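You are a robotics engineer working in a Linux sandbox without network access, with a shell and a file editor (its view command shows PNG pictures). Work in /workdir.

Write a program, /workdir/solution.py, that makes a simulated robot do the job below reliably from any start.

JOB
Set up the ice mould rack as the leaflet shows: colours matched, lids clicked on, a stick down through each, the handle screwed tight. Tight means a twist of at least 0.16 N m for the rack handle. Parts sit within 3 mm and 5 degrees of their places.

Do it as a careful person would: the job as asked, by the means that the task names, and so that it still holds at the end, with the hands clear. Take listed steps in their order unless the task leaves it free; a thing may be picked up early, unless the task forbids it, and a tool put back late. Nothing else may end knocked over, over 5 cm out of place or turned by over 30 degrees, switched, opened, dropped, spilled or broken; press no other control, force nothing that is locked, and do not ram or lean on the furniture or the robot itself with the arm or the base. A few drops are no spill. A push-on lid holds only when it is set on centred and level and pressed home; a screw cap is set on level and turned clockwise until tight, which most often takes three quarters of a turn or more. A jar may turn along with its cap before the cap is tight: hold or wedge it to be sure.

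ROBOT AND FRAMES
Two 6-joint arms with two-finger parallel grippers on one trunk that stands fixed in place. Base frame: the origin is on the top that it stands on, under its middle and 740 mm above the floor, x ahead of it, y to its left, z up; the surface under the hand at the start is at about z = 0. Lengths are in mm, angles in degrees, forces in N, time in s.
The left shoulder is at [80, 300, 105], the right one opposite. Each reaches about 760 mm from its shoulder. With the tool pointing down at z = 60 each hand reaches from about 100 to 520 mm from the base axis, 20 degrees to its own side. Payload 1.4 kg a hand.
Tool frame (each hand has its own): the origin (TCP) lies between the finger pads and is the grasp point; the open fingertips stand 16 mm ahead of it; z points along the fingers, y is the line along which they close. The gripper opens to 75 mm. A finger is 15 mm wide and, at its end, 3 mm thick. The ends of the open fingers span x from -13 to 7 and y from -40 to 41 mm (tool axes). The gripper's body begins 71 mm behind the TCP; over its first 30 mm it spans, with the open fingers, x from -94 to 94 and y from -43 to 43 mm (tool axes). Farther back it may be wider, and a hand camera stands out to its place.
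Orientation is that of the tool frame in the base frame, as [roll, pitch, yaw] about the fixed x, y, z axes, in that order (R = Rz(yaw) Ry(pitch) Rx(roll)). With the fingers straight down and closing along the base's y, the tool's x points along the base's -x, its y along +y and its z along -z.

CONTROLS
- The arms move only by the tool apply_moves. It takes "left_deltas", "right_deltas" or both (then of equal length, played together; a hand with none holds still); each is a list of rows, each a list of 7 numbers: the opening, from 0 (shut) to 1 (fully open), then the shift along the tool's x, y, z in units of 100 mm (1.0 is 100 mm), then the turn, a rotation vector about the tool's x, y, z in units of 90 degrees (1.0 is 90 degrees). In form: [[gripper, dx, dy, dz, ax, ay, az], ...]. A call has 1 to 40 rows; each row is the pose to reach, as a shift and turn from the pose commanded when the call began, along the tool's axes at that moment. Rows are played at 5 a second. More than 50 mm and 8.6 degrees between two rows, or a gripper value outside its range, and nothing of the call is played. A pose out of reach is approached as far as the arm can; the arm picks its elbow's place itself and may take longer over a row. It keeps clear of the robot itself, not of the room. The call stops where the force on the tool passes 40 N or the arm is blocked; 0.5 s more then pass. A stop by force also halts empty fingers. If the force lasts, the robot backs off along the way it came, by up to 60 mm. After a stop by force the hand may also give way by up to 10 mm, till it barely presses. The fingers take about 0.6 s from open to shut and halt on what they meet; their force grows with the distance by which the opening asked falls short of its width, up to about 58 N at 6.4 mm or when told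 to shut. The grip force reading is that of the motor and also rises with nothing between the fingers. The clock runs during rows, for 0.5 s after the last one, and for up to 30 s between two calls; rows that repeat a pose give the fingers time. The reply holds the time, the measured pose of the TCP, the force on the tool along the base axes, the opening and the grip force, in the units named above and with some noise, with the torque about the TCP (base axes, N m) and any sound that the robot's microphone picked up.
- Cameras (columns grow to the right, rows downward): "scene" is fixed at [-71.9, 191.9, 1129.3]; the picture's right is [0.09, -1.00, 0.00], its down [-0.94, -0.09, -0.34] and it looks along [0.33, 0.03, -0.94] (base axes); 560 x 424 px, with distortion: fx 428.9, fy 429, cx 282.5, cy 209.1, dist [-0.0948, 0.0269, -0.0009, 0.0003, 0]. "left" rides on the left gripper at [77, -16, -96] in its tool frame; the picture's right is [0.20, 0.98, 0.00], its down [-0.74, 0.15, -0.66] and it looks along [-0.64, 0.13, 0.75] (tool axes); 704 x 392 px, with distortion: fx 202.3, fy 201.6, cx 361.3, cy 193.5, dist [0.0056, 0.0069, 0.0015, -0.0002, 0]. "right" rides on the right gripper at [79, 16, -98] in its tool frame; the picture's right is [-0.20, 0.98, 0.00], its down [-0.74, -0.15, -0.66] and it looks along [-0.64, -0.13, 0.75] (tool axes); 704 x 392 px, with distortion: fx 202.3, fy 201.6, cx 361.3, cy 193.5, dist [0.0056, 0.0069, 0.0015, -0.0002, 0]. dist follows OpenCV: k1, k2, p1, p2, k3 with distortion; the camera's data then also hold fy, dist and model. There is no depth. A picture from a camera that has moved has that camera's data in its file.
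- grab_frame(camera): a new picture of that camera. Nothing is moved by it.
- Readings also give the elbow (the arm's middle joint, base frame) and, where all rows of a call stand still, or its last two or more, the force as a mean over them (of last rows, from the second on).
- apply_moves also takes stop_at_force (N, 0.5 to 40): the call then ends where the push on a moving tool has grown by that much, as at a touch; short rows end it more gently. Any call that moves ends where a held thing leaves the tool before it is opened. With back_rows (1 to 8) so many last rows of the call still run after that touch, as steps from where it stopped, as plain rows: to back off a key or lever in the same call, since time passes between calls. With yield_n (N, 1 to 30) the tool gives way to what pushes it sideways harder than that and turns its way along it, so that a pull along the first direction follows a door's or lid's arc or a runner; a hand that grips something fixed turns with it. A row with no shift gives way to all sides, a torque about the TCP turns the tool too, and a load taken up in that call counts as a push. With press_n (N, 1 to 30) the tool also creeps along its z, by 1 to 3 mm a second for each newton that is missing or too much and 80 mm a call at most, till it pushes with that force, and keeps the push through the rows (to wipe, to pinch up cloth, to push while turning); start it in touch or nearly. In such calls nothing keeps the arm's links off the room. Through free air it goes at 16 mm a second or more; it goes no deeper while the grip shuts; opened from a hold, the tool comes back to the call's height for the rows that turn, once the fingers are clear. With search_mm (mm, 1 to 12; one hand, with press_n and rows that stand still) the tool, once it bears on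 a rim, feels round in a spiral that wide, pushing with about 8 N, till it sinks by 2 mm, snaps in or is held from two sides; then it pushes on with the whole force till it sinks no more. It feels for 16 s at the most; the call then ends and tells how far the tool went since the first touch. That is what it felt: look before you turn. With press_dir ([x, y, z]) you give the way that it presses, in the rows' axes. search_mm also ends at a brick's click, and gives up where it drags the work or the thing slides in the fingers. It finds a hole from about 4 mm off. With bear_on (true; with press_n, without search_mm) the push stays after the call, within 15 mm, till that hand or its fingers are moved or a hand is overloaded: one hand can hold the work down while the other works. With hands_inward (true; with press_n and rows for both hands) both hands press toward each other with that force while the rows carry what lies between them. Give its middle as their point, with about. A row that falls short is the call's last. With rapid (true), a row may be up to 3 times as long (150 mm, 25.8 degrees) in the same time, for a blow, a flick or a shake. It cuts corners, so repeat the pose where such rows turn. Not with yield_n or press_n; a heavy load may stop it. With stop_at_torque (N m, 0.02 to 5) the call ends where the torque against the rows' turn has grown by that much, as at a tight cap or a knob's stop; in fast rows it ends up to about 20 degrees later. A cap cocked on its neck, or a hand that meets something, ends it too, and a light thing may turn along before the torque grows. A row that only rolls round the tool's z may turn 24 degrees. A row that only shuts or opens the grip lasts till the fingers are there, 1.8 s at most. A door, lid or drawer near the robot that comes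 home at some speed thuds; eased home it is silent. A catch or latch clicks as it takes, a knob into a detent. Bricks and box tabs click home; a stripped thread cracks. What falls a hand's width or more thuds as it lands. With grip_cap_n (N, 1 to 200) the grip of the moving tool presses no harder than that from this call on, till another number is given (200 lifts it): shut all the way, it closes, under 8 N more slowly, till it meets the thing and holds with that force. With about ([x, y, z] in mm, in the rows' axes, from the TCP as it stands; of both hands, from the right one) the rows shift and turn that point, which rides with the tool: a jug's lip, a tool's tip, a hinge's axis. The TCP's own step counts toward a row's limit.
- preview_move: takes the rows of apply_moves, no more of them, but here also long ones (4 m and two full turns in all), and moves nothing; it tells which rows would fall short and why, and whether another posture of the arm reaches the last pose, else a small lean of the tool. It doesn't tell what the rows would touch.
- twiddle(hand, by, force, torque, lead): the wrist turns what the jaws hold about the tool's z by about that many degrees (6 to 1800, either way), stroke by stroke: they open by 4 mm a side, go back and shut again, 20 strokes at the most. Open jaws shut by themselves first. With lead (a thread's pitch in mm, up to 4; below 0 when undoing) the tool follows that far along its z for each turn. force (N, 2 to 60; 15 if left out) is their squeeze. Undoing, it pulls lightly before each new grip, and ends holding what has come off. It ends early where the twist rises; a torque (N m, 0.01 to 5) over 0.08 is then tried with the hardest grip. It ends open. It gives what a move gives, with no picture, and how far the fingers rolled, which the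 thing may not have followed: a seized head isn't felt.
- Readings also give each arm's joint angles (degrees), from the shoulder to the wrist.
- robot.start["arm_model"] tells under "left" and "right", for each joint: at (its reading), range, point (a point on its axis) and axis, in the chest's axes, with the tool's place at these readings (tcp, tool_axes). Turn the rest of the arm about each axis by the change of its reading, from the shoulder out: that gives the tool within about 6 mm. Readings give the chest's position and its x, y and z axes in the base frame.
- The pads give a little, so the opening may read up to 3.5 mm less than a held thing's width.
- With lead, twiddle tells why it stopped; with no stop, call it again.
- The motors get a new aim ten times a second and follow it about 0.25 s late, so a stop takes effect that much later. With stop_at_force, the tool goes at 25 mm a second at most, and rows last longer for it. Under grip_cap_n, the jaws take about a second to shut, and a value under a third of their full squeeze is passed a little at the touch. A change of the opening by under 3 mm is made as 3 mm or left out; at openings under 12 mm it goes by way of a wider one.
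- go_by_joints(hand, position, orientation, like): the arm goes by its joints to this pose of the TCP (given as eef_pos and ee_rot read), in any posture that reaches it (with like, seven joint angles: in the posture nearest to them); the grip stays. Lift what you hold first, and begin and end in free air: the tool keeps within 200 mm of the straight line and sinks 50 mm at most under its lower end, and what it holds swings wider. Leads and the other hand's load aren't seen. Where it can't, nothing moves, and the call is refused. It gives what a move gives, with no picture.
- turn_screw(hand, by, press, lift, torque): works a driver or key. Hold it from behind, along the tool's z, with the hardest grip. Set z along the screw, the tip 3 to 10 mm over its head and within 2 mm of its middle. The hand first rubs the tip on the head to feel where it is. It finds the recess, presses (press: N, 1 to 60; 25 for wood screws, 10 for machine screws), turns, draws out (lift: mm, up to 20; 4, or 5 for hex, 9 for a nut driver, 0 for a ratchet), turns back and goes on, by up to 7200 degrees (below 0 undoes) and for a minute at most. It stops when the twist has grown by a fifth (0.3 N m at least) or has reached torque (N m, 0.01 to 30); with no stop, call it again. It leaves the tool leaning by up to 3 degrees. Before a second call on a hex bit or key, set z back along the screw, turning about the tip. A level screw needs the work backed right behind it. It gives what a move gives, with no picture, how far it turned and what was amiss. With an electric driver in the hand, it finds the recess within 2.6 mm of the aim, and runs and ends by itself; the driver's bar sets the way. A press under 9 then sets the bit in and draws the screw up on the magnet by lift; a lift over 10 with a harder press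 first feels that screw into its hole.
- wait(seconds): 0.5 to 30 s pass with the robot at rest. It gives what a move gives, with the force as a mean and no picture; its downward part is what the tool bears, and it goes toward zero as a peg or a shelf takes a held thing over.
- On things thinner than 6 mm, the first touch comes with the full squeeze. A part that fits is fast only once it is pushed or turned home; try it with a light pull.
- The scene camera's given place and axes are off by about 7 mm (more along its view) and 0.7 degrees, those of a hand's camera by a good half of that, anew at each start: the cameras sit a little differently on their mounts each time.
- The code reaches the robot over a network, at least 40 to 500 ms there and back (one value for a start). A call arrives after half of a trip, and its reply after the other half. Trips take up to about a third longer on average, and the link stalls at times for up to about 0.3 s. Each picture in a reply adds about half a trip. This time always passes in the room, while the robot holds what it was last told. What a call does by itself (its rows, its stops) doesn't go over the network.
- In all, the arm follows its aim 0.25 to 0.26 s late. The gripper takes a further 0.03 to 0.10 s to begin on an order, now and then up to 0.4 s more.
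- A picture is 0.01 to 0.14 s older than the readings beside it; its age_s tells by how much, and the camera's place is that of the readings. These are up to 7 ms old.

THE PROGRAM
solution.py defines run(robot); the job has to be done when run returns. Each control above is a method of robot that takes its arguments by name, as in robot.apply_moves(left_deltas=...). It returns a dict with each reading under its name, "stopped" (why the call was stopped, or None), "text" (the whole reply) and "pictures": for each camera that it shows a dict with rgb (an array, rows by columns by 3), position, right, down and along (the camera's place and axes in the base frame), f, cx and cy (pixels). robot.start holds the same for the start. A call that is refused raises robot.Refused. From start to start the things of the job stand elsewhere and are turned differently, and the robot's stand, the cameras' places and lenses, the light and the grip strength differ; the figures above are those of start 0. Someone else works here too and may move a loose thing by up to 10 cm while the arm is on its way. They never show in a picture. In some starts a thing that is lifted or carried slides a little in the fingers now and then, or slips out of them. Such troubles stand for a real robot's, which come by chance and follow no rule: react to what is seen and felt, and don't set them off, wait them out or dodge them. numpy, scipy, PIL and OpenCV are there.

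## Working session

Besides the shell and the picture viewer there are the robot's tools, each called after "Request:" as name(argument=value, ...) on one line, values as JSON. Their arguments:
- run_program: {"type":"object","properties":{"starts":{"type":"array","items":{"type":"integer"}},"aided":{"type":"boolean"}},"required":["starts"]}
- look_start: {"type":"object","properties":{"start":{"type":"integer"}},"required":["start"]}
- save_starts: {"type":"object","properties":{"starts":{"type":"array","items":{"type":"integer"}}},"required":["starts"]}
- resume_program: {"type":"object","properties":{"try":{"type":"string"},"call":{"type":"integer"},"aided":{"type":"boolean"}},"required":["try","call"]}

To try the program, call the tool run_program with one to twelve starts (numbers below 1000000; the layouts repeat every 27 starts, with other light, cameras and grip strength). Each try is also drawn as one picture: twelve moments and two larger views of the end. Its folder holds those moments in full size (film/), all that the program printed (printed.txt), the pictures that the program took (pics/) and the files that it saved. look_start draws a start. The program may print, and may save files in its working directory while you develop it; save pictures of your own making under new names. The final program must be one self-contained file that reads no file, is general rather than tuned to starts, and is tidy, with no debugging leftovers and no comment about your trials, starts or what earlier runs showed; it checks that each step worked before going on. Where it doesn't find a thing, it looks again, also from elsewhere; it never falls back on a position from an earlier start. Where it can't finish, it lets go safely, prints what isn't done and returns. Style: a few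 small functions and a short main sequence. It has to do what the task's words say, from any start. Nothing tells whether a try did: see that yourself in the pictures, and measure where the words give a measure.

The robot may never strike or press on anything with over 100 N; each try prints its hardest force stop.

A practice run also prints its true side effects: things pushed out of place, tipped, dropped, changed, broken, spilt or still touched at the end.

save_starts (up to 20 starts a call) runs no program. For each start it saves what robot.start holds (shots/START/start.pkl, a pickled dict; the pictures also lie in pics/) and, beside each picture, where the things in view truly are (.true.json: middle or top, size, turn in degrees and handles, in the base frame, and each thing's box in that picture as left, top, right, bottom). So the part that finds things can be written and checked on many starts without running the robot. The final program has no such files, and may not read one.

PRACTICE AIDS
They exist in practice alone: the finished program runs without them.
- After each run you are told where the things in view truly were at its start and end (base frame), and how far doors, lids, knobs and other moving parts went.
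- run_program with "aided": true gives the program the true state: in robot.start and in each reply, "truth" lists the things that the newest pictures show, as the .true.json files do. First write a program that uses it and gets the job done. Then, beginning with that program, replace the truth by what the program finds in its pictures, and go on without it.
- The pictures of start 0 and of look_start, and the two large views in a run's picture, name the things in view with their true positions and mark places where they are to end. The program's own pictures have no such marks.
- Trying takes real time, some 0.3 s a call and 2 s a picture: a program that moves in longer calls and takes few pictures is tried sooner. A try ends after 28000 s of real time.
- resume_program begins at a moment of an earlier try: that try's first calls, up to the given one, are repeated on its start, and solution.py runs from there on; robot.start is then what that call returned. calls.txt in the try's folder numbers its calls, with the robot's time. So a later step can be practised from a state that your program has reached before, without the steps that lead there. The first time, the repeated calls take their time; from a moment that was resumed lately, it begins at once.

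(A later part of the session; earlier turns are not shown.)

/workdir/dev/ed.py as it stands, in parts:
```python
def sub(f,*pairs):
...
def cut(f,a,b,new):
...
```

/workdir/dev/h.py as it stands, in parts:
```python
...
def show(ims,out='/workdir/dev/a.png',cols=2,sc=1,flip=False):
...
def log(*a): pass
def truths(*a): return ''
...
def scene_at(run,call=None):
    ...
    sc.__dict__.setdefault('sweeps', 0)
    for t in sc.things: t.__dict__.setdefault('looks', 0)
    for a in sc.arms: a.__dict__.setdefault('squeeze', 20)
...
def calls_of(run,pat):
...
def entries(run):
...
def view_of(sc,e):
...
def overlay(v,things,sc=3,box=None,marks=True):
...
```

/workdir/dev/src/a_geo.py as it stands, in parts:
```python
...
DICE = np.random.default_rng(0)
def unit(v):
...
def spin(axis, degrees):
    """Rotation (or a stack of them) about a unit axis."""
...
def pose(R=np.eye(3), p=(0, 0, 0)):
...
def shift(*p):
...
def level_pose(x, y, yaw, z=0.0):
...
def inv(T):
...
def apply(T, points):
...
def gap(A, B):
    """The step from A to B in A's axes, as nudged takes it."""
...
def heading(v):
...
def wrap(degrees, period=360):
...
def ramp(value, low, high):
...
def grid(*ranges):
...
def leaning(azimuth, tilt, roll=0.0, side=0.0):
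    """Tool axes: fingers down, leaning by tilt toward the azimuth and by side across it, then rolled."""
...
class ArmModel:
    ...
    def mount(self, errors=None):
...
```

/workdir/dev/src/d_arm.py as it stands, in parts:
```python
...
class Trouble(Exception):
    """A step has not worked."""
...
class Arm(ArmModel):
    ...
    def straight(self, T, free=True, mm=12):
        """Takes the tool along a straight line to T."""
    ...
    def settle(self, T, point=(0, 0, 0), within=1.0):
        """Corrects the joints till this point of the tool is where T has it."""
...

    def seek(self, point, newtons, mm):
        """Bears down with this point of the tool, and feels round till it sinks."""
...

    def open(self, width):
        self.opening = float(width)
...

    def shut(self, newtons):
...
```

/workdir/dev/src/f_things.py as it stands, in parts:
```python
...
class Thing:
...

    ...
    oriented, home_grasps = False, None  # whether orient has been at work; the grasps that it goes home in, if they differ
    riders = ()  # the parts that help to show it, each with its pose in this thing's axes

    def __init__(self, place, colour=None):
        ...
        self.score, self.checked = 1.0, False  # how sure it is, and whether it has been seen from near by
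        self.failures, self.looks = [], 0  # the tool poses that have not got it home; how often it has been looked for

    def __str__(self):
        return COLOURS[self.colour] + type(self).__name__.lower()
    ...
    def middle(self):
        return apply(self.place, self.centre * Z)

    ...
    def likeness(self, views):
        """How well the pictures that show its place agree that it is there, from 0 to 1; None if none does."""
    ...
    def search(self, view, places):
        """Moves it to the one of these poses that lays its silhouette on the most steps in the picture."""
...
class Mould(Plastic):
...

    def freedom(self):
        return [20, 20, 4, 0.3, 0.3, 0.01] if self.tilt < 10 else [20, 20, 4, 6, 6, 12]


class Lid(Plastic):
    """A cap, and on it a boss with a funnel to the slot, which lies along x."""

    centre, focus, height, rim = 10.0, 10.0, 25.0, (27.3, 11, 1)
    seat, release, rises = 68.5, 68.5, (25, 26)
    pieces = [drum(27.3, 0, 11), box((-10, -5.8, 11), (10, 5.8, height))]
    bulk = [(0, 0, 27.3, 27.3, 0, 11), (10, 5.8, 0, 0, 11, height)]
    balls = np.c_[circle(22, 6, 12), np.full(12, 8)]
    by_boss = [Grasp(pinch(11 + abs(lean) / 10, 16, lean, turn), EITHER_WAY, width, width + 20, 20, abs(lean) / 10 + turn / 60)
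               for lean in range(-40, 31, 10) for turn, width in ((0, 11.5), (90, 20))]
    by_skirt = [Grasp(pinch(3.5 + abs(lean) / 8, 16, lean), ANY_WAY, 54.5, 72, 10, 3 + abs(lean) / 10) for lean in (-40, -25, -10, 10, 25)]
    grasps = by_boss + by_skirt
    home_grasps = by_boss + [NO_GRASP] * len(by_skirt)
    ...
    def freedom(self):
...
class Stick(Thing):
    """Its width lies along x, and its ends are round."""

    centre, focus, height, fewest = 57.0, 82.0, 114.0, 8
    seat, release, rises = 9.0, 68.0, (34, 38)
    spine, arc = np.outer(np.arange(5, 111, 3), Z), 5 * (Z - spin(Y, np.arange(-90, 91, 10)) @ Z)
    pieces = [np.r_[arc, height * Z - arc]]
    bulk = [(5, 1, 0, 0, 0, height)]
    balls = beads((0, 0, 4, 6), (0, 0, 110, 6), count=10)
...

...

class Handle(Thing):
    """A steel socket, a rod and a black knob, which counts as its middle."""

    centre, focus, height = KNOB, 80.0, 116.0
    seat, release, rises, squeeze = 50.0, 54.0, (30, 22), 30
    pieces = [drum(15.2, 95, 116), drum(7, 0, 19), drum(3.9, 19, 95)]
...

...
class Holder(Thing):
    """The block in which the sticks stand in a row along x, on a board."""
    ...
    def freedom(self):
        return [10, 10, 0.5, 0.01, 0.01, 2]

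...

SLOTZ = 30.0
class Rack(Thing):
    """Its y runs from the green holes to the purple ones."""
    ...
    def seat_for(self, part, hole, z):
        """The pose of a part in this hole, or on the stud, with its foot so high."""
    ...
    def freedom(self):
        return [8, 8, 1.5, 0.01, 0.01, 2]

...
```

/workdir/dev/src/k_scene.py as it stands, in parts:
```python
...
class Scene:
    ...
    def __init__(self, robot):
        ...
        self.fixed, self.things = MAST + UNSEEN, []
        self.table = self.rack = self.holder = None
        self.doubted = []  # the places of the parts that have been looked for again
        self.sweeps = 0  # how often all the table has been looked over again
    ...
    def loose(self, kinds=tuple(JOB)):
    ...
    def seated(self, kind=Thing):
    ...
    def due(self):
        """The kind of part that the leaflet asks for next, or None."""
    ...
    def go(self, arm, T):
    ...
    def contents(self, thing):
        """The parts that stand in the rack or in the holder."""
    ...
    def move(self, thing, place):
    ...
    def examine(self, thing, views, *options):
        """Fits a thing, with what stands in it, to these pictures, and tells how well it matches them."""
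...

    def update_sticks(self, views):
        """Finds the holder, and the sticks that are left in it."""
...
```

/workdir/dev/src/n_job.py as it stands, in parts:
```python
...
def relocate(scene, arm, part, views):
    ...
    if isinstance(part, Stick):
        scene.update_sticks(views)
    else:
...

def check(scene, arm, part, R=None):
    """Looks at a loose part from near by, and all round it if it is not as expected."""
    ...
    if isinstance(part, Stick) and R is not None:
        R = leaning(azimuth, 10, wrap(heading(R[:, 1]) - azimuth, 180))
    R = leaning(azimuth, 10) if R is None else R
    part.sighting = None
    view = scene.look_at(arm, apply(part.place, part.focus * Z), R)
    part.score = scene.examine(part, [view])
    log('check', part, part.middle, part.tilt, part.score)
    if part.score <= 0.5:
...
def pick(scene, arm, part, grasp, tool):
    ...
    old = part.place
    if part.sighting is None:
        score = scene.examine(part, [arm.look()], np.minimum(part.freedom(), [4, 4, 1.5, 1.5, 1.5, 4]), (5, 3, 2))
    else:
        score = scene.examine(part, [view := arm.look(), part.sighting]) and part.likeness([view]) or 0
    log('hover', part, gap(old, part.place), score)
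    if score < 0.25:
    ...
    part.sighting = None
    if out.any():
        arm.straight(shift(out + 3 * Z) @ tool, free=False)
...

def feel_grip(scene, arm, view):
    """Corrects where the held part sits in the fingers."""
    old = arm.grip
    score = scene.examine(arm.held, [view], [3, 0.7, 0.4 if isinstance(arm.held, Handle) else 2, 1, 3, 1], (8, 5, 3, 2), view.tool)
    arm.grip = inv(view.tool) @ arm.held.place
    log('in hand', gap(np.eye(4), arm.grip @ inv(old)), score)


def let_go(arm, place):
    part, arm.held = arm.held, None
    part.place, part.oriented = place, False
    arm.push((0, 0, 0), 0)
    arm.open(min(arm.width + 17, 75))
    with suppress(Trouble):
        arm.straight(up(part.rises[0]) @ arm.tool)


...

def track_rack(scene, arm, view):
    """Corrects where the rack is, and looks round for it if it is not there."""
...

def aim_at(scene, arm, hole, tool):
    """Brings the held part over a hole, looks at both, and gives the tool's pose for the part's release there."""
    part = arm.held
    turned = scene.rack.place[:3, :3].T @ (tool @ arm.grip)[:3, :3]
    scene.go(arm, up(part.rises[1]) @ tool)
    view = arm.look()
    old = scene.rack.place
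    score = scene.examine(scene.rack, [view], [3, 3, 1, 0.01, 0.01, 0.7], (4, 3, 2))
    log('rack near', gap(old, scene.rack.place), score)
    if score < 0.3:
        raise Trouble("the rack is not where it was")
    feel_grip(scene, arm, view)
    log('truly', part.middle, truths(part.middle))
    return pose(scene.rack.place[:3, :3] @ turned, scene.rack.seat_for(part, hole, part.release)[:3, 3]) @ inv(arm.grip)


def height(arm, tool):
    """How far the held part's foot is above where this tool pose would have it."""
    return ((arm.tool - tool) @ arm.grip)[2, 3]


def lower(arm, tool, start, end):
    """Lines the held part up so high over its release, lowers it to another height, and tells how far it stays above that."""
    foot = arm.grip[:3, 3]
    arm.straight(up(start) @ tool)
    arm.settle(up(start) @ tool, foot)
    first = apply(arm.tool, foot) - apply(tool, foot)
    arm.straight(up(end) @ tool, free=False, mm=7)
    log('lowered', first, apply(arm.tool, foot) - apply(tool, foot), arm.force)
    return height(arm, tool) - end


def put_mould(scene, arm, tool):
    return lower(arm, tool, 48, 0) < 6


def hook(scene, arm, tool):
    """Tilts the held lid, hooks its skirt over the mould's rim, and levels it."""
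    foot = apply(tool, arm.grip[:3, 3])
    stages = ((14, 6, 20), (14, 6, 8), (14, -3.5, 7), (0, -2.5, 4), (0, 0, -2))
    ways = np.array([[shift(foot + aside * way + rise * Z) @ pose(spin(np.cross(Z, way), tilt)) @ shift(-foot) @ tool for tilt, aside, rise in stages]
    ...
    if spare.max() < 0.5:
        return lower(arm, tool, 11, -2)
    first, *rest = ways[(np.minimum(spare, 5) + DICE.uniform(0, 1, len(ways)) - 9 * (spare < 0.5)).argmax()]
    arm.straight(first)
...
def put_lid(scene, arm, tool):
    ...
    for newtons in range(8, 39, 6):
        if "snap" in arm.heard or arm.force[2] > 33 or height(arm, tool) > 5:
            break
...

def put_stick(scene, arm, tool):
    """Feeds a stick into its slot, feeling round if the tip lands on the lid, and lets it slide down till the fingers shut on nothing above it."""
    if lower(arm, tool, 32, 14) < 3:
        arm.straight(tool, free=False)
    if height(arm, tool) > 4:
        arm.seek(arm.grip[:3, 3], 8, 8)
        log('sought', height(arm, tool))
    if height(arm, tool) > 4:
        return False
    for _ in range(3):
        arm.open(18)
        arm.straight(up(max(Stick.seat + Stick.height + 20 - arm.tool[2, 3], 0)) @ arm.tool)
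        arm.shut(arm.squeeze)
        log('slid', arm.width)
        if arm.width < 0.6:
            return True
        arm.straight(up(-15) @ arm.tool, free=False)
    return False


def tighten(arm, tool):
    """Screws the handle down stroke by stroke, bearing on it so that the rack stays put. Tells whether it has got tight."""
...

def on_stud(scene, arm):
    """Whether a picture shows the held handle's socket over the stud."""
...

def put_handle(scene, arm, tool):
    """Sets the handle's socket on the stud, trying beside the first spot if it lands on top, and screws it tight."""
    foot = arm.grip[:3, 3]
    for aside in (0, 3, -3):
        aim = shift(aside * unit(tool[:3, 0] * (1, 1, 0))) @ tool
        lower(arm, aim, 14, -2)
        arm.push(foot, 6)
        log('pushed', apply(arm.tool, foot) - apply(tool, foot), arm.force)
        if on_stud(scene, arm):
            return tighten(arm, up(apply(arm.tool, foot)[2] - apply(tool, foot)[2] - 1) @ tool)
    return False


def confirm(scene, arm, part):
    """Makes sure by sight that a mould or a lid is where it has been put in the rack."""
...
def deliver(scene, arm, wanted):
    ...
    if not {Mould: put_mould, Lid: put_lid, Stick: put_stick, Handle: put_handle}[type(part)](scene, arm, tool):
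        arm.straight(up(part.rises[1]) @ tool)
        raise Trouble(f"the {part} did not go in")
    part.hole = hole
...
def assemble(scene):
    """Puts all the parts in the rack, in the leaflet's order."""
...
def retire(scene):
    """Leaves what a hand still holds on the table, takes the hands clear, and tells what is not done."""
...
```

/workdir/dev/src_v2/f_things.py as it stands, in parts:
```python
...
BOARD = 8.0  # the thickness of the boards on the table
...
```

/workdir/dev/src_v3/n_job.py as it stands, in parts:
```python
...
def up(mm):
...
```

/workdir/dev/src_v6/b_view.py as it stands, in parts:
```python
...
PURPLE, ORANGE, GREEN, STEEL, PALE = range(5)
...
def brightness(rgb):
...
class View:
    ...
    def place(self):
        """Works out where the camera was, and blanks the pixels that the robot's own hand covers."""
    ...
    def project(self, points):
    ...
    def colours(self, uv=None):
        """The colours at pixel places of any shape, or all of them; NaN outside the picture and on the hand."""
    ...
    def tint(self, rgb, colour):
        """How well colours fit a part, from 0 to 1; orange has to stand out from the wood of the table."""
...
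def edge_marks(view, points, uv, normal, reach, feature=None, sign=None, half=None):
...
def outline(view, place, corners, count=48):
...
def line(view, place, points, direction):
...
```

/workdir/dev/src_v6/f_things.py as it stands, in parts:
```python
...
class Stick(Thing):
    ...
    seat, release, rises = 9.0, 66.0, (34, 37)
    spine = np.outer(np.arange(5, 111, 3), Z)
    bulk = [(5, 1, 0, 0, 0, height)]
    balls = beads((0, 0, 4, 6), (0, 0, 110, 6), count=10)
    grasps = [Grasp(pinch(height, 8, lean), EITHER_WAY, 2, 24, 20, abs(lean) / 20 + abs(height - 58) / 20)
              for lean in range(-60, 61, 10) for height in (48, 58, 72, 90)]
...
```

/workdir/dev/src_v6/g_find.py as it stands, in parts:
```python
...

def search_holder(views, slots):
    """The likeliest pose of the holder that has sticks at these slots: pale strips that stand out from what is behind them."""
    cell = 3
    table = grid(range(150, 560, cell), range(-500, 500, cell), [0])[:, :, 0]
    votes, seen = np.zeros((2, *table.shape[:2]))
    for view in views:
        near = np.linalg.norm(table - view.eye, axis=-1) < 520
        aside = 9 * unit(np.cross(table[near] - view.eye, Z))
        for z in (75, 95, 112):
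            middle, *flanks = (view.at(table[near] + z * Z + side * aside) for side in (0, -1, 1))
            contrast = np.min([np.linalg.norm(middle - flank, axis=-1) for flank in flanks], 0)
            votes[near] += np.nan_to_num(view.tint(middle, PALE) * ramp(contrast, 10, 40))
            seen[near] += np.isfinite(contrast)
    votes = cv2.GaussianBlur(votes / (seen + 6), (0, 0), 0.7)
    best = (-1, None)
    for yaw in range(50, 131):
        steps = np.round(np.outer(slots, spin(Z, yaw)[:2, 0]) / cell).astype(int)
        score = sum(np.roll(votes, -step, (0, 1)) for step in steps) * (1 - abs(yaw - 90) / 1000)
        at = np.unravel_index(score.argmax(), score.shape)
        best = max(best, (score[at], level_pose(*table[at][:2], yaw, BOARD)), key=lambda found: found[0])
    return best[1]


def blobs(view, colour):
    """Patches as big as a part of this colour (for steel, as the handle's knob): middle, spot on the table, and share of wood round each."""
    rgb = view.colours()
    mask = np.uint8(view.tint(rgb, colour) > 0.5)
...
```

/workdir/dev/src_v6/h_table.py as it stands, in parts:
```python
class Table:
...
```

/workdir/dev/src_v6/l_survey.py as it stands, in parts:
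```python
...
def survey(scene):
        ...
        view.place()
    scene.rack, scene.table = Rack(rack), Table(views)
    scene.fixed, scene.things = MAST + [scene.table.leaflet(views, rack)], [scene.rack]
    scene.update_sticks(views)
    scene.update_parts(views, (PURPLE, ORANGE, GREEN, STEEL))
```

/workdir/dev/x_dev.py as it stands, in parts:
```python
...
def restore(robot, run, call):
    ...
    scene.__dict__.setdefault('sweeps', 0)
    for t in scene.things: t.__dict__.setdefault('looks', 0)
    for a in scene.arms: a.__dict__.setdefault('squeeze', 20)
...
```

View /workdir/dev/a.png

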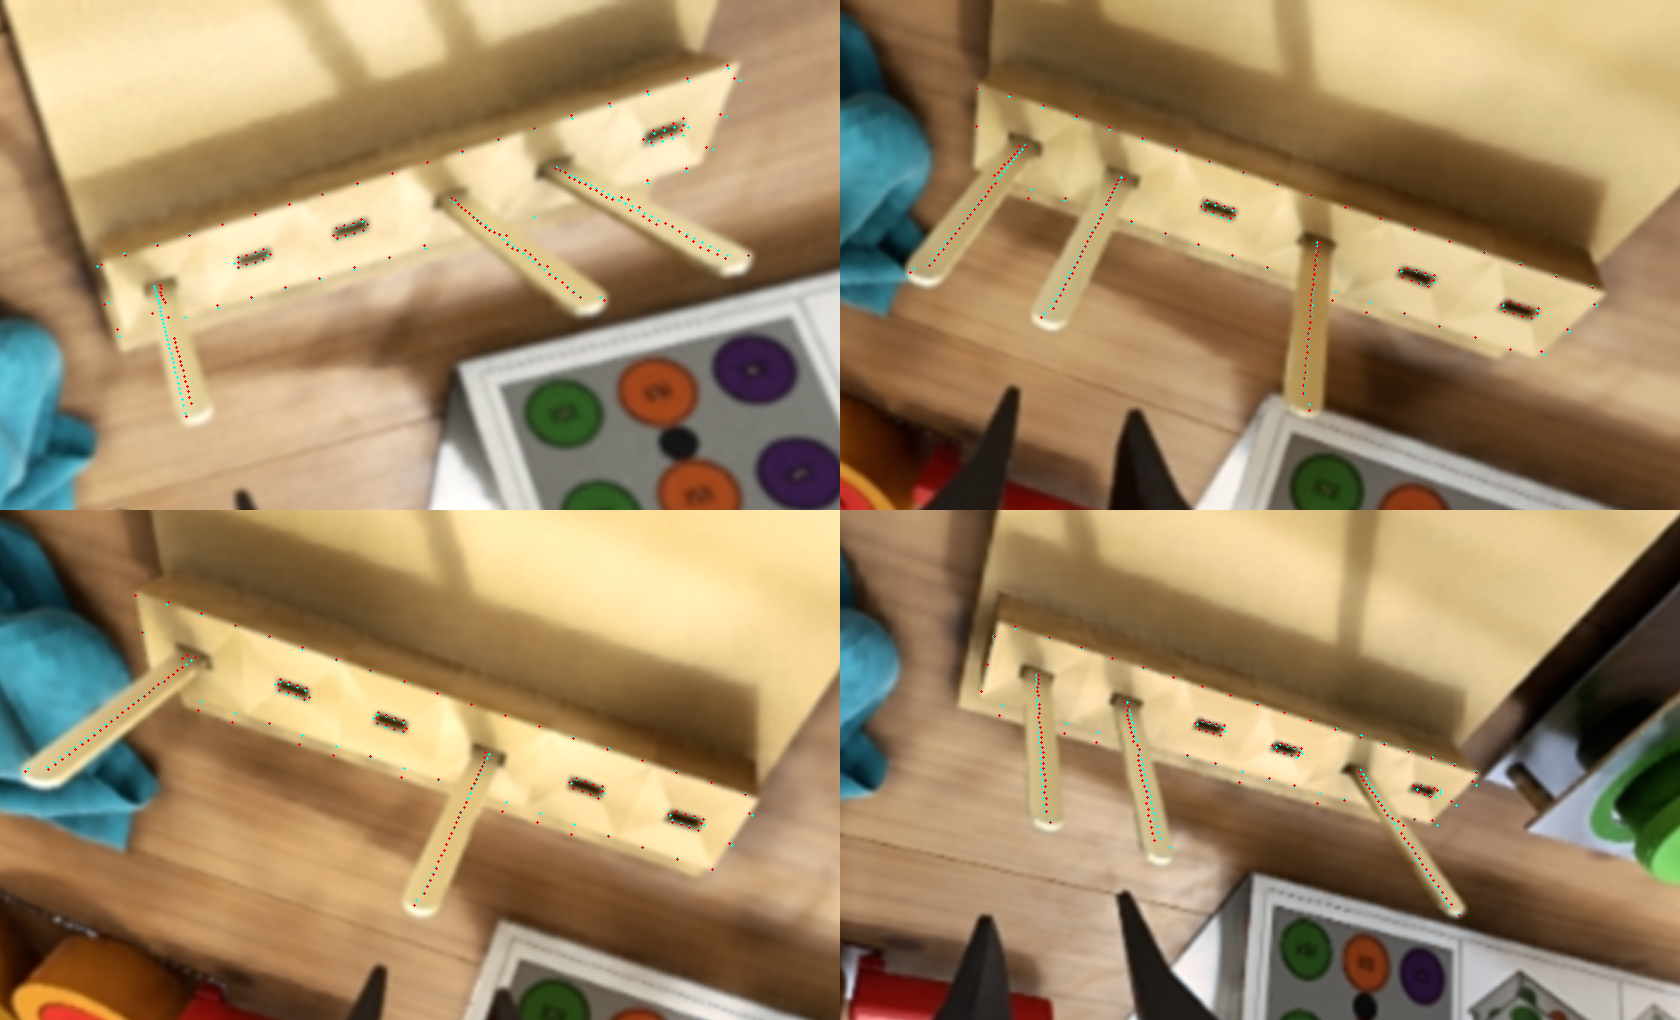

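```bash
cd /workdir/dev; cat > /tmp/e.py <<'E'
from ed import *
cut('f_things.py','''    def freedom(self):
        return [3, 3, 0.3, 0.5, 0.5, 0.01]''','class Handle(Thing):','''    def freedom(self):
        return [1.5, 1.5, 0.1, 1, 1.5, 0.01]

    def edges(self, view, place, reach):
        """The strip along its middle line, and the places where its colour ends at its foot."""
        points, uv, normal = line(view, place, self.spine, Z)
        half = sum(abs(((view.project(apply(place, points + side)) - uv) * normal).sum(1, keepdims=True)) for side in (5 * X, Y))
        strip, step = edge_marks(view, points, uv, normal, reach, half=np.maximum(half, 1.2))
        yield strip, step
        own, down = np.median(view.colours(strip[1:8, 3:5]), 0), unit(uv[0] - uv[1])
        points, uv, normal = outline(view, place, self.foot, 60)
        tip = normal @ down > 0.75
        yield edge_marks(view, points[tip], uv[tip], normal[tip], reach, lambda rgb: np.linalg.norm(rgb - own, axis=-1).clip(0, 70), -1)


''')
sub('f_things.py',('''    spine, arc = np.outer(np.arange(5, 111, 3), Z), 5 * (Z - spin(Y, np.arange(-90, 91, 10)) @ Z)
    pieces = [np.r_[arc, height * Z - arc]]
''','''    spine = np.outer(np.arange(5, 111, 3), Z)
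    foot = (5 * (Z - spin(Y, np.arange(-90, 91, 10)) @ Z)[:, None] + (Y, -Y)).reshape(-1, 3)
    pieces = [np.r_[foot, height * Z - foot]]
'''),('SLOTZ = 30.0\n',''),('SLOTZ','self.centre'))
E
PYTHONPATH=. python3 /tmp/e.py
cat > t67.py <<'E'
from h import *
ims=[]
for s in (121,123,124,125,126,127,128,129,130,131):
    run=f'030_start{s}'; o=[]; E=entries(run); c0=calls_of(run,'choose stick')[0]
    for c in [c for c in calls_of(run,'rack near') if c>c0][:6]:
        e=[e for e in E if e['call']<=c][-1]
        if not e['held'] or e['held'][0]!='Stick': continue
        sc=scene_at(run,c); v=view_of(sc,e); p=v.part; p.colour=PALE
        sc.things=[t for t in sc.things if not(isinstance(t,Stick) and t.hole is None)]+[p]; sc.arms[e['hand']=='right'].held=p
        old=sc.rack.place; rs=sc.examine(sc.rack,[v],[3,3,0.7,.01,.01,.7],(4,3,2)); g=gap(old,sc.rack.place)
        lid=min(sc.seated(Lid).values(),key=lambda l:np.linalg.norm((l.middle-p.middle)[:2])); old=lid.place
        ls=sc.examine(lid,[v],[1.5,1.5,.3,1,1,.01],(4,3,2)); gl=gap(old,lid.place)
        old=p.place; ss=sc.examine(p,[v],[2,.5,1.5,1,2,.3],(8,5,3,2),v.tool); gs=(p.place-old)[:3,3]
        o.append(f'R{rs:.2f}({g[0]:.0f},{g[1]:.0f},{g[2]:.0f}) L{ls:.2f}({gl[0]:.1f},{gl[1]:.1f}) S{ss:.2f}({gs[0]:.0f},{gs[1]:.0f},{gs[2]:.0f})|')
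        if len(o) in (2,) and len(ims)<12: ims.append(overlay(v,[p,lid],4,(p.place[:3,3],100,110)))
    print(s,*o)
show(ims,cols=4)
E
python3 t67.py
```

```text
121 R0.84(-0,0,1) L0.92(0.0,0.3) S0.99(-2,5,2)| R0.76(-1,-2,0) L0.88(-0.4,-0.5) S0.92(0,3,1)| R0.79(1,-0,1) L0.92(0.0,0.0) S1.00(2,-5,2)| R0.74(-1,1,-1) L0.73(0.0,-0.2) S0.88(1,4,2)| R0.70(-1,-1,-1) L0.75(0.8,-0.7) S0.62(1,-1,-0)| R0.70(0,-1,0) L0.77(0.9,-0.9) S0.85(1,4,2)|
123 R0.88(-1,-1,1) L0.93(-0.7,-0.0) S1.00(1,-6,3)| R0.74(-1,3,-0) L0.84(-0.3,0.4) S0.86(-1,4,1)| R0.85(0,-2,1) L0.90(-0.2,0.0) S1.00(1,-4,1)| R0.86(-0,2,1) L0.94(0.3,-0.1) S0.88(1,-4,2)| R0.86(-1,2,0) L0.93(0.3,0.4) S0.93(-1,3,1)| R0.75(-2,-1,-1) L0.73(1.0,2.7) S0.65(1,6,3)|
124 R0.75(-1,-1,1) L0.88(-0.8,0.5) S0.95(1,-3,1)| R0.75(-0,2,0) L0.89(-0.5,-0.9) S1.00(1,-4,1)| R0.75(0,1,0) L0.92(0.7,0.0) S0.57(0,0,-0)|
125 R0.70(-1,1,-1) L0.91(-0.6,0.4) S0.95(-1,4,1)| R0.78(0,-2,-0) L0.93(-0.8,-0.2) S1.00(1,-3,1)| R0.73(0,2,1) L0.90(0.4,-0.6) S0.57(-0,-1,-0)| R0.81(-0,0,1) L0.93(0.0,-0.2) S0.97(1,-4,1)| R0.71(-1,1,0) L0.93(0.5,-0.1) S1.00(1,-4,2)| R0.70(-1,2,0) L0.68(-4.3,-0.3) S0.81(1,-4,2)|
126 R0.71(1,2,-1) L0.85(0.4,-0.5) S0.88(-2,8,2)| R0.71(1,-1,2) L0.84(-1.5,-0.0) S0.76(1,6,-1)| R0.70(0,2,0) L0.88(-0.9,0.1) S1.00(1,-4,1)| R0.74(-0,-0,1) L0.90(0.2,0.0) S1.00(0,-4,1)| R0.69(-0,1,-0) L0.89(-0.0,-0.2) S0.75(0,-5,1)| R0.83(1,1,1) L0.92(-0.2,0.6) S1.00(-1,2,2)|
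127 R0.73(-0,-0,1) L0.90(0.3,-0.1) S0.90(-1,4,1)| R0.74(0,-0,1) L0.88(-0.8,1.0) S1.00(1,-4,1)| R0.83(-1,0,1) L0.92(-0.8,0.4) S0.99(1,-1,1)| R0.78(1,2,1) L0.90(0.6,-0.6) S0.95(0,-0,0)| R0.79(-2,0,0) L0.80(0.2,0.3) S0.95(0,3,2)| R0.76(2,1,2) L0.91(0.5,-0.4) S1.00(0,-4,1)|
128 R0.70(-1,1,-1) L0.89(0.5,-0.6) S0.86(-1,5,2)| R0.79(-0,-1,1) L0.92(0.6,0.5) S1.00(-1,4,1)| R0.76(-0,-1,-0) L0.90(1.0,0.6) S1.00(1,-4,1)| R0.73(0,0,2) L0.89(0.5,-0.3) S1.00(1,-5,2)| R0.82(-0,0,-1) L0.91(-0.6,-0.0) S0.46(0,0,-0)| R0.66(-2,2,-1) L0.70(-1.3,0.8) S0.66(1,-1,-0)|
129 R0.81(-1,0,1) L0.89(0.4,-0.1) S0.68(-2,4,2)| R0.73(-0,-3,1) L0.90(-1.0,0.0) S1.00(2,-4,1)| R0.60(-0,-0,1) L0.64(-0.9,-0.2) S0.53(3,-2,1)| R0.77(2,3,1) L0.91(-0.3,-0.2) S0.84(1,-4,2)| R0.75(1,2,1) L0.91(-0.2,0.3) S0.97(1,-3,1)| R0.68(1,2,1) L0.21(-1.2,0.6) S0.44(-0,0,-0)|
130 R0.87(-1,0,1) L0.91(-0.5,-0.2) S0.92(1,-4,2)| R0.79(-0,2,-0) L0.92(0.1,0.1) S1.00(1,-3,1)| R0.82(1,2,0) L0.86(-1.7,0.4) S0.99(-1,4,1)| R0.85(-1,-1,1) L0.93(-0.7,0.1) S0.48(1,1,-0)| R0.85(1,2,1) L0.92(0.4,-0.0) S1.00(1,-1,1)| R0.88(-0,2,0) L0.96(0.3,0.1) S1.00(1,-2,2)|
131 R0.73(-1,1,-0) L0.85(0.5,0.7) S0.60(-1,-1,-0)| R0.81(-2,-2,-1) L0.88(-0.2,-0.6) S1.00(1,-3,1)| R0.62(1,1,0) L0.85(-0.4,-0.8) S0.93(-1,6,1)| R0.76(-0,1,-0) L0.91(0.3,1.0) S0.88(1,-3,2)| R0.93(-0,2,-0) L0.93(0.1,0.1) S1.00(0,-2,1)| R0.81(-1,0,0) L0.90(-0.0,-0.2) S0.89(1,-2,1)|
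```

View /workdir/dev/a.png

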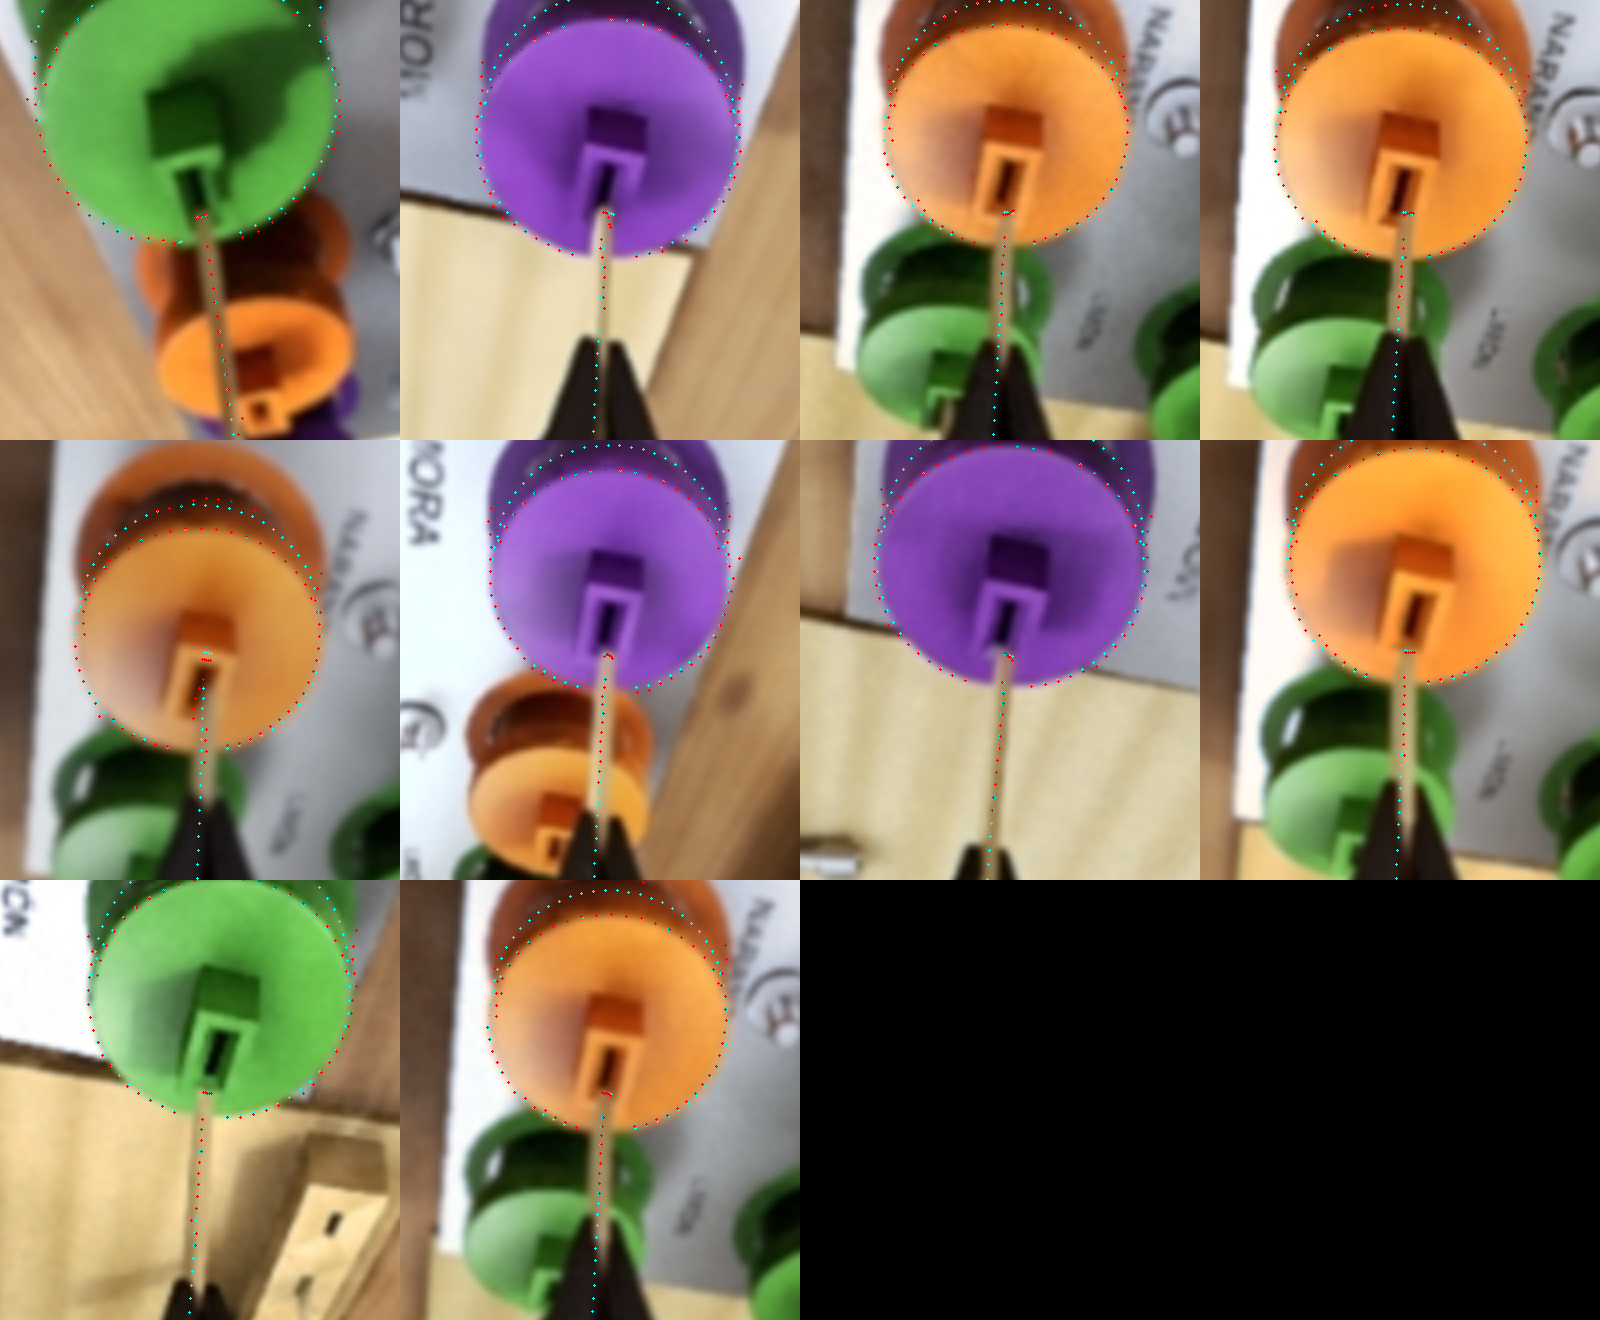

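```bash
cd /workdir/dev; cat > /tmp/e.py <<'E'
from ed import *
cut('d_arm.py','    def seek(self','    def open(self','')
cut('g_find.py','def search_holder','def blobs','''def search_holder(views, slots):
    """The likeliest pose of the holder that has sticks at these slots: pale strips that stand out, and dark marks at the other slots."""
    cell = 3
    table = grid(range(150, 560, cell), range(-500, 500, cell), [0])[:, :, 0]
    strips, dark, seen = np.zeros((3, *table.shape[:2]))
    for view in views:
        near = np.linalg.norm(table - view.eye, axis=-1) < 520
        aside = 9 * unit(np.cross(table[near] - view.eye, Z))
        for z in (75, 95, 112):
            middle, *flanks = (view.at(table[near] + z * Z + side * aside) for side in (0, -1, 1))
            contrast = np.min([np.linalg.norm(middle - flank, axis=-1) for flank in flanks], 0)
            strips[near] += np.nan_to_num(view.tint(middle, PALE) * ramp(contrast, 10, 40))
            seen[near] += np.isfinite(contrast)
        middle, *around = (view.at(table[near] + (BOARD + Holder.centre) * Z + step) for step in (0, 7 * X, -7 * X, 12 * Y, -12 * Y))
        dark[near] += np.nan_to_num(3 * ramp(brightness(middle) / (brightness(np.array(around)).min(0) + 1), 0.9, 0.6) * view.tint(np.mean(around, 0), PALE))
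    votes = [cv2.GaussianBlur((strips if abs(slot - np.array(slots)).min() < 9 else dark) / (seen + 6), (0, 0), 0.7) for slot in Holder.slots]
    best = (-1, None)
    for yaw in range(50, 131):
        steps = np.round(np.outer(Holder.slots, spin(Z, yaw)[:2, 0]) / cell).astype(int)
        score = sum(np.roll(found, -step, (0, 1)) for found, step in zip(votes, steps)) * (1 - abs(yaw - 90) / 1000)
        at = np.unravel_index(score.argmax(), score.shape)
        best = max(best, (score[at], level_pose(*table[at][:2], yaw, BOARD)), key=lambda found: found[0])
    return best[1]


''')
cut('k_scene.py','    def update_sticks',None,'''    def update_holder(self, views):
        """Finds the holder with the sticks that are left in it, where it was or elsewhere."""
        slots = [apply(inv(self.holder.place), stick.middle)[0] for stick in self.contents(self.holder)]
        fits = []
        for bonus, place in ((0.1, self.holder.place), (0, search_holder(views, slots))):
            self.move(self.holder, place)
            fits.append((bonus + self.examine(self.holder, nearest_views(views, self.holder.middle, 3)), self.holder.place))
        log('holder', *[f'{score:.2f} {place[:2, 3]} {heading(place[:3, 0]):.0f}' for score, place in fits])
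        self.move(self.holder, max(fits, key=lambda fit: fit[0])[1])
''')
sub('k_scene.py',('''        self.table = self.rack = self.holder = None
''','''        self.table = self.rack = self.holder = None
'''))
sub('l_survey.py',('''    scene.rack, scene.table = Rack(rack), Table(views)
    scene.fixed, scene.things = MAST + [scene.table.leaflet(views, rack)], [scene.rack]
    scene.update_sticks(views)
''','''    scene.rack, scene.holder, scene.table = Rack(rack), Holder(search_holder(views, Holder.slots), PALE), Table(views)
    scene.fixed = MAST + [scene.table.leaflet(views, rack)]
    scene.things = [scene.rack, scene.holder] + [Stick(scene.holder.place @ shift(slot * X), PALE) for slot in Holder.slots]
'''))
sub('f_things.py',('''        self.failures, self.looks = [], 0  # the tool poses that have not got it home; how often it has been looked for
''','''        self.failures, self.looks = [], 0  # the tool poses that have not got it home; how often it has been looked for
        self.misses = 0  # how often it has not gone in
'''))
sub('n_job.py',('scene.update_sticks(views)','scene.update_holder(views)'),
('''def check(scene, arm, part, R=None):''','''def sight(scene, part, view, *options):
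    """Fits a loose part to a picture, a stick by way of its holder, and tells how well it matches."""
    if part not in scene.contents(scene.holder):
        return scene.examine(part, [view], *options)
    score = scene.examine(scene.holder, [view])
    log('stick itself', scene.examine(part, [view], None, (3, 2)), gap(scene.holder.place, part.place))
    return score


def check(scene, arm, part, R=None):'''),
('''        R = leaning(azimuth, 10, wrap(heading(R[:, 1]) - azimuth, 180))
    R = leaning(azimuth, 10) if R is None else R
    part.sighting = None
''','''        R = leaning(azimuth, 10, wrap(heading(part.place[:3, 1]) - azimuth, 180))
    R = leaning(azimuth, 10) if R is None else R
'''),
('    part.score = scene.examine(part, [view])\n','    part.score = sight(scene, part, view)\n'),
('''    if part.sighting is None:
        score = scene.examine(part, [arm.look()], np.minimum(part.freedom(), [4, 4, 1.5, 1.5, 1.5, 4]), (5, 3, 2))
    else:
        score = scene.examine(part, [view := arm.look(), part.sighting]) and part.likeness([view]) or 0
''','''    score = sight(scene, part, arm.look(), np.minimum(part.freedom(), [4, 4, 1.5, 1.5, 1.5, 4]), (5, 3, 2))
'''),
('''    part.sighting = None
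    if out.any():''','''    if out.any():'''))
cut('n_job.py','def feel_grip','def let_go','''def feel_grip(scene, arm, view):
    """Corrects where the held part sits in the fingers, trying wide turns and slides where a small correction does not fit."""
    part, old = arm.held, arm.grip
    score = scene.examine(part, [view], part.slip, (8, 5, 3, 2), view.tool)
    if score < 0.45:
        fitted = part.place
        part.search(view, view.tool @ pose(spin(Y, np.arange(-40, 41, 2)), np.outer(range(-12, 7, 3), arm.grip[:3, 2])[:, None]).reshape(-1, 4, 4) @ arm.grip)
        wide = scene.examine(part, [view], part.slip, (5, 3, 2), view.tool)
        log('wide', score, wide, gap(np.eye(4), inv(view.tool) @ part.place @ inv(old)))
        if wide < score + 0.2:
            part.place = fitted
    arm.grip = inv(view.tool) @ part.place
    log('in hand', gap(np.eye(4), arm.grip @ inv(old)), score)


''')
cut('n_job.py','def aim_at','def hook','''def aim_at(scene, arm, hole, tool):
    """Brings the held part over a hole, looks at both, and gives the tool's pose for the part's release there."""
    part, grip = arm.held, arm.grip
    turned = scene.rack.place[:3, :3].T @ (tool @ grip)[:3, :3]
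    scene.go(arm, up(part.rises[1]) @ tool)
    view = arm.look()
    old = scene.rack.place
    score = scene.examine(scene.rack, [view], [3, 3, 0.5, 0.01, 0.01, 0.7], (4, 3, 2))
    log('rack near', gap(old, scene.rack.place), score)
    if score < 0.3:
        raise Trouble("the rack is not where it was")
    feel_grip(scene, arm, view)
    if np.linalg.norm(gap(grip, arm.grip)[3:]) > 8:
        raise Trouble(f"the {part} has turned in the fingers")
    spot = scene.rack.seat_for(part, hole, part.release)[:3, 3]
    if isinstance(part, Stick):
        lid = scene.seated(Lid)[hole]
        if scene.examine(lid, [view], [1.5, 1.5, 0.3, 1, 1, 0.01], (4, 3, 2)) > 0.4:
            log('slot', apply(lid.place, lid.height * Z) - spot, lid.tilt)
            spot[:2] = apply(lid.place, lid.height * Z)[:2]
    log('truly', part.middle, truths(part.middle))
    return pose(scene.rack.place[:3, :3] @ turned, spot + (part.misses > 1) * DICE.normal(0, (1.2, 1.2, 0))) @ inv(arm.grip)


def foot_height(arm):
    return (arm.tool @ arm.grip)[2, 3]


def feed(arm, tool, touch, end):
    """Lines the held part's foot up over the height at which it may touch, and lowers it step by step. Tells whether it has got to the end."""
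    foot, spot = arm.grip[:3, 3], (tool @ arm.grip)[:3, 3]
    aim, last = up(-spot[2]) @ tool, np.inf
    arm.straight(up(touch + 13) @ aim)
    arm.settle(up(touch + 13) @ aim, foot)
    for height in np.arange(touch + 7, end - 9, -5):
        arm.straight(up(height) @ aim, free=False)
        log('   fed', height, apply(arm.tool, foot) - spot * (1, 1, 0), arm.force)
        if foot_height(arm) < end or foot_height(arm) > last - 2.6:
            break
        last = foot_height(arm)
        if last > touch + 1:
            aim = shift(0.7 * (spot - apply(arm.tool, foot)) * (1, 1, 0)) @ aim
    return foot_height(arm) < end


def landed(arm, *levels):
    """Corrects how far the held part's foot is from the camera, now that it bears on one of these heights."""
    ray = unit(arm.grip[:3, 3] - arm.mount()[:3, 3])
    off = min((level - GIVE - foot_height(arm) for level in levels), key=abs)
    log('landed', foot_height(arm), off, arm.force)
    arm.grip = shift(ray * np.clip(off / min(arm.tool[2, :3] @ ray, -0.3), -5, 5)) @ arm.grip


def put_mould(scene, arm, tool):
    if not feed(arm, tool, Rack.centre, Rack.centre - 8):
        return False
    arm.straight(tool, free=False, mm=7)
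    return foot_height(arm) < Mould.release + 6


''')
sub('n_job.py',('''        return lower(arm, tool, 11, -2)
''','''        return feed(arm, tool, Lid.seat + 4, Lid.seat)
'''),('or height(arm, tool) > 5:','or foot_height(arm) > Lid.seat + 5:'),
('''def track_rack''','''GIVE = 1.5  # how far a part that has been fed onto something reads below it


def track_rack'''),
('''        arm.straight(up(part.rises[1]) @ tool)
        raise Trouble(f"the {part} did not go in")''','''        part.misses += 1
        arm.straight(up(part.release + part.rises[1] - foot_height(arm)) @ arm.tool)
        raise Trouble(f"the {part} did not go in")'''))
cut('n_job.py','def put_stick','def tighten','''def put_stick(scene, arm, tool):
    """Feeds a stick into its slot, and lets it slide down till the fingers shut on nothing above it."""
    if not feed(arm, tool, Lid.seat + Lid.height, Stick.release + 5):
        landed(arm, Lid.seat + Lid.height - 0.5, Lid.seat + Lid.rim[1])
        return False
    opening = arm.width + 15
    for _ in range(5):
        arm.open(opening)
        arm.straight(up(max(Stick.seat + Stick.height + 20 - arm.tool[2, 3], 0)) @ arm.tool)
        arm.shut(arm.squeeze)
        log('slid', arm.width)
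        if arm.width < 0.6:
            break
        arm.straight(up(-12) @ arm.tool, free=False)
    return True


''')
cut('n_job.py','def on_stud','def confirm','''def put_handle(scene, arm, tool):
    """Feels the rack's height with the handle's socket, sets that on the stud, and screws it tight."""
    feed(arm, shift(22 * scene.rack.place[:3, 1]) @ tool, Rack.centre, Rack.centre - 10)
    landed(arm, Rack.centre)
    arm.straight(up(22) @ arm.tool)
    tool = aim_at(scene, arm, 6, tool)
    feed(arm, tool, Rack.stud_top, Handle.seat + 1)
    log('on stud', foot_height(arm), truths(scene.rack.middle))
    if abs(foot_height(arm) + GIVE - Handle.release) > 2.8:
        return False
    return tighten(arm, up(foot_height(arm) - Handle.release) @ tool)


''')
sub('f_things.py',('seat, release, rises, squeeze = 50.0, 54.0, (30, 22), 30','seat, release, rises, squeeze = 50.0, 57.0, (30, 19), 30\n    slip = [3, 0.7, 0.4, 1, 3, 1]'),
('''    riders = ()''','''    slip = [3, 0.7, 2, 1, 3, 1]  # how far it may be from where it is thought to be in the fingers, along and about the tool's axes
    riders = ()'''),
('''    seat, release, rises = 9.0, 68.0, (34, 38)
''','''    seat, release, rises = 9.0, 68.0, (34, 38)
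    slip = [1.5, 0.5, 1, 0.7, 2, 0.3]
'''))
E
PYTHONPATH=. python3 /tmp/e.py; grep -n "lower(\|height(arm, tool\|sighting" src/*.py
sed -i "s/    for t in scene.things: t.__dict__.setdefault('looks', 0)/    for t in scene.things: t.__dict__.setdefault('looks', 0); t.__dict__.setdefault('misses', 0)/" x_dev.py
sed -i "s/    for t in sc.things: t.__dict__.setdefault('looks', 0)/    for t in sc.things: t.__dict__.setdefault('looks', 0); t.__dict__.setdefault('misses', 0)/" h.py
python3 - <<'E'
from h import *
for s in range(120,132):
    run=f'030_start{s}'; c=calls_of(run,'choose stick')
    if c:
        cps=sorted(int(os.path.basename(f)[2:-4]) for f in glob.glob(f'/workdir/runs/{run}/cp*.pkl')); k=max(x for x in cps if x<=c[0]); sc=scene_at(run,k); print(s,k,sc.rack.middle.round(),sc.holder.middle.round(),[p.middle.round() for p in sc.loose(Handle)])
E
```

```text
src/f_things.py:25:        return COLOURS[self.colour] + type(self).__name__.lower()
src/l_survey.py:29:def fit_arm(arm, sightings, rack, rack_spread):
src/l_survey.py:30:    """The arm's errors and the rack's pose for which all sightings show one level rack, and each one's miss in mm."""
src/l_survey.py:32:    seen = [apply(inv(view.camera) @ place, corners) for view, place in sightings]
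src/l_survey.py:33:    q = np.array([view.q for view, _ in sightings])
src/l_survey.py:47:        sightings = [(view, place) for view in views if (place := sight_rack(view, rack, slop)) is not None]
src/l_survey.py:48:        if len(sightings) < 5:
src/l_survey.py:50:        errors, rack, off = fit_arm(arm, sightings, rack, [40, 40, 8])
src/l_survey.py:54:            errors, rack, _ = fit_arm(arm, sightings, known, [0.01] * 3)
src/l_survey.py:58:    return rack if sightings[-1][0] in views[-2:] else None
src/n_job.py:449:    missing = [f"{count - len(scene.seated(kind))} x {kind.__name__.lower()}" for kind, count in JOB.items() if len(scene.seated(kind)) < count]
121 416 [277. 248.  48.] [399. -17.  38.] [array([291., 587.,  26.])]
123 403 [290. 251.  49.] [393. -17.  38.] [array([448., 366.,  19.])]
124 415 [308. 246.  47.] [393. -17.  38.] [array([141., 584.,  20.])]
125 532 [303. 243.  50.] [396. -17.  38.] [array([213., 521.,  27.])]
126 382 [283. 246.  49.] [393. -14.  38.] []
127 392 [304. 245.  48.] [393. -14.  38.] [array([355., 660.,  14.])]
128 384 [275. 251.  49.] [393. -17.  38.] [array([459., 535.,  19.])]
129 502 [274. 263.  48.] [399. -17.  38.] [array([387., 383.,  15.])]
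130 443 [286. 207.  48.] [393. -65.  38.] [array([503., 541.,  15.])]
131 399 [291. 248.  49.] [396. -17.  38.] [array([172., 590.,  17.])]
```

```bash
cd /workdir/dev; sed -i 's/return \[8, 8, 1.5, 0.01, 0.01, 2\]/return [8, 8, 0.01, 0.01, 0.01, 2]/; s/return \[10, 10, 0.5, 0.01, 0.01, 2\]/return [10, 10, 0.01, 0.01, 0.01, 2]/' src/f_things.py; sed -i 's/\[3, 3, 0.5, 0.01, 0.01, 0.7\]/[3, 3, 0.01, 0.01, 0.01, 0.7]/' src/n_job.py
cat > e24.py <<'E'
def run(robot):
    s = int(os.getcwd().split('start')[-1].split('_')[0]); robot = Spy(robot)
    scene = restore(robot, f'030_start{s}', {121:416,123:403,124:415,125:532,126:382,127:392,128:384,129:502,130:443,131:399}[s])
    scene.move(scene.rack, up(-scene.rack.place[2, 3]) @ scene.rack.place)
    for t in scene.things: t.checked = False
    for k in scene.loose(Stick): k.place = scene.holder.place @ shift(round((apply(inv(scene.holder.place), k.middle)[0] + 18) / 36) * 36 - 18, 0, 0)
    if s in (128, 130, 127):
        for g in Stick.by_faces: g.cost += 30
    try:
        assemble(scene); checkpoint(scene); retire(scene)
        log('ALL DONE' if scene.due() is None else 'GAVE UP')
    except Exception: log(traceback.format_exc())
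E
./b.sh e24
```

```text
(no output)
```

Request:
resume_program(try="030_start123", call=403, aided=true)

```text
start 123: the program ran to its end; ended at 1197 s after 418 calls; force stops 0; side effects: ice handle is still touched; picture: runs/031_start123/film.png
truly, at the start (base frame, mm): ice mould rack middle [290.0, 250.0, 31.0], turned -90.0 degrees; purple ice mould middle [323.0, 515.0, 43.0], turned -90.0 degrees; lolly stick middle [395.0, 75.0, 65.0], turned -90.0 degrees; purple ice mould middle [193.0, 686.0, 35.0], turned -42.0 degrees; lolly stick middle [395.0, 39.0, 65.0], turned -90.0 degrees; orange ice mould middle [396.0, 542.0, 43.0], turned -173.0 degrees; lolly stick middle [395.0, 3.0, 65.0], turned -90.0 degrees; orange ice mould middle [-3.0, 594.0, 21.0], turned 179.0 degrees; lolly stick middle [395.0, -33.0, 65.0], turned -90.0 degrees; green ice mould middle [231.0, 516.0, 43.0], turned -46.0 degrees; lolly stick middle [395.0, -69.0, 65.0], turned -90.0 degrees; green ice mould middle [56.0, 625.0, 21.0], turned 172.0 degrees; lolly stick middle [395.0, -105.0, 65.0], turned -90.0 degrees; purple mould lid middle [118.0, 46.0, 13.0], turned -1.0 degrees; purple mould lid middle [323.0, -15.0, 21.0], turned -90.0 degrees; orange mould lid middle [222.0, 63.0, 21.0], turned -16.0 degrees
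truly, at the end (base frame, mm): ice mould rack middle [290.0, 250.0, 31.0], turned -90.0 degrees; lolly stick middle [244.0, 251.0, 66.0], turned -91.0 degrees; purple ice mould middle [335.0, 327.0, 41.0], turned 174.0 degrees; lolly stick middle [335.0, 327.0, 66.0], turned 90.0 degrees; orange ice mould middle [337.0, 251.0, 41.0], turned 30.0 degrees; lolly stick middle [243.0, 327.0, 66.0], turned -90.0 degrees; lolly stick middle [244.0, 173.0, 66.0], turned -89.0 degrees; green ice mould middle [337.0, 174.0, 41.0], turned -127.0 degrees; lolly stick middle [337.0, 252.0, 66.0], turned -90.0 degrees; lolly stick middle [336.0, 174.0, 66.0], turned -90.0 degrees; purple mould lid middle [335.0, 327.0, 81.0], turned 90.0 degrees; purple mould lid middle [244.0, 327.0, 81.0], turned 90.0 degrees; orange mould lid middle [337.0, 251.0, 81.0], turned -90.0 degrees; orange mould lid middle [246.0, 250.0, 81.0], turned -91.0 degrees; green mould lid middle [337.0, 174.0, 81.0], turned 90.0 degrees; green mould lid middle [244.0, 173.0, 81.0], turned -91.0 degrees
Not done: 1 x handle
```

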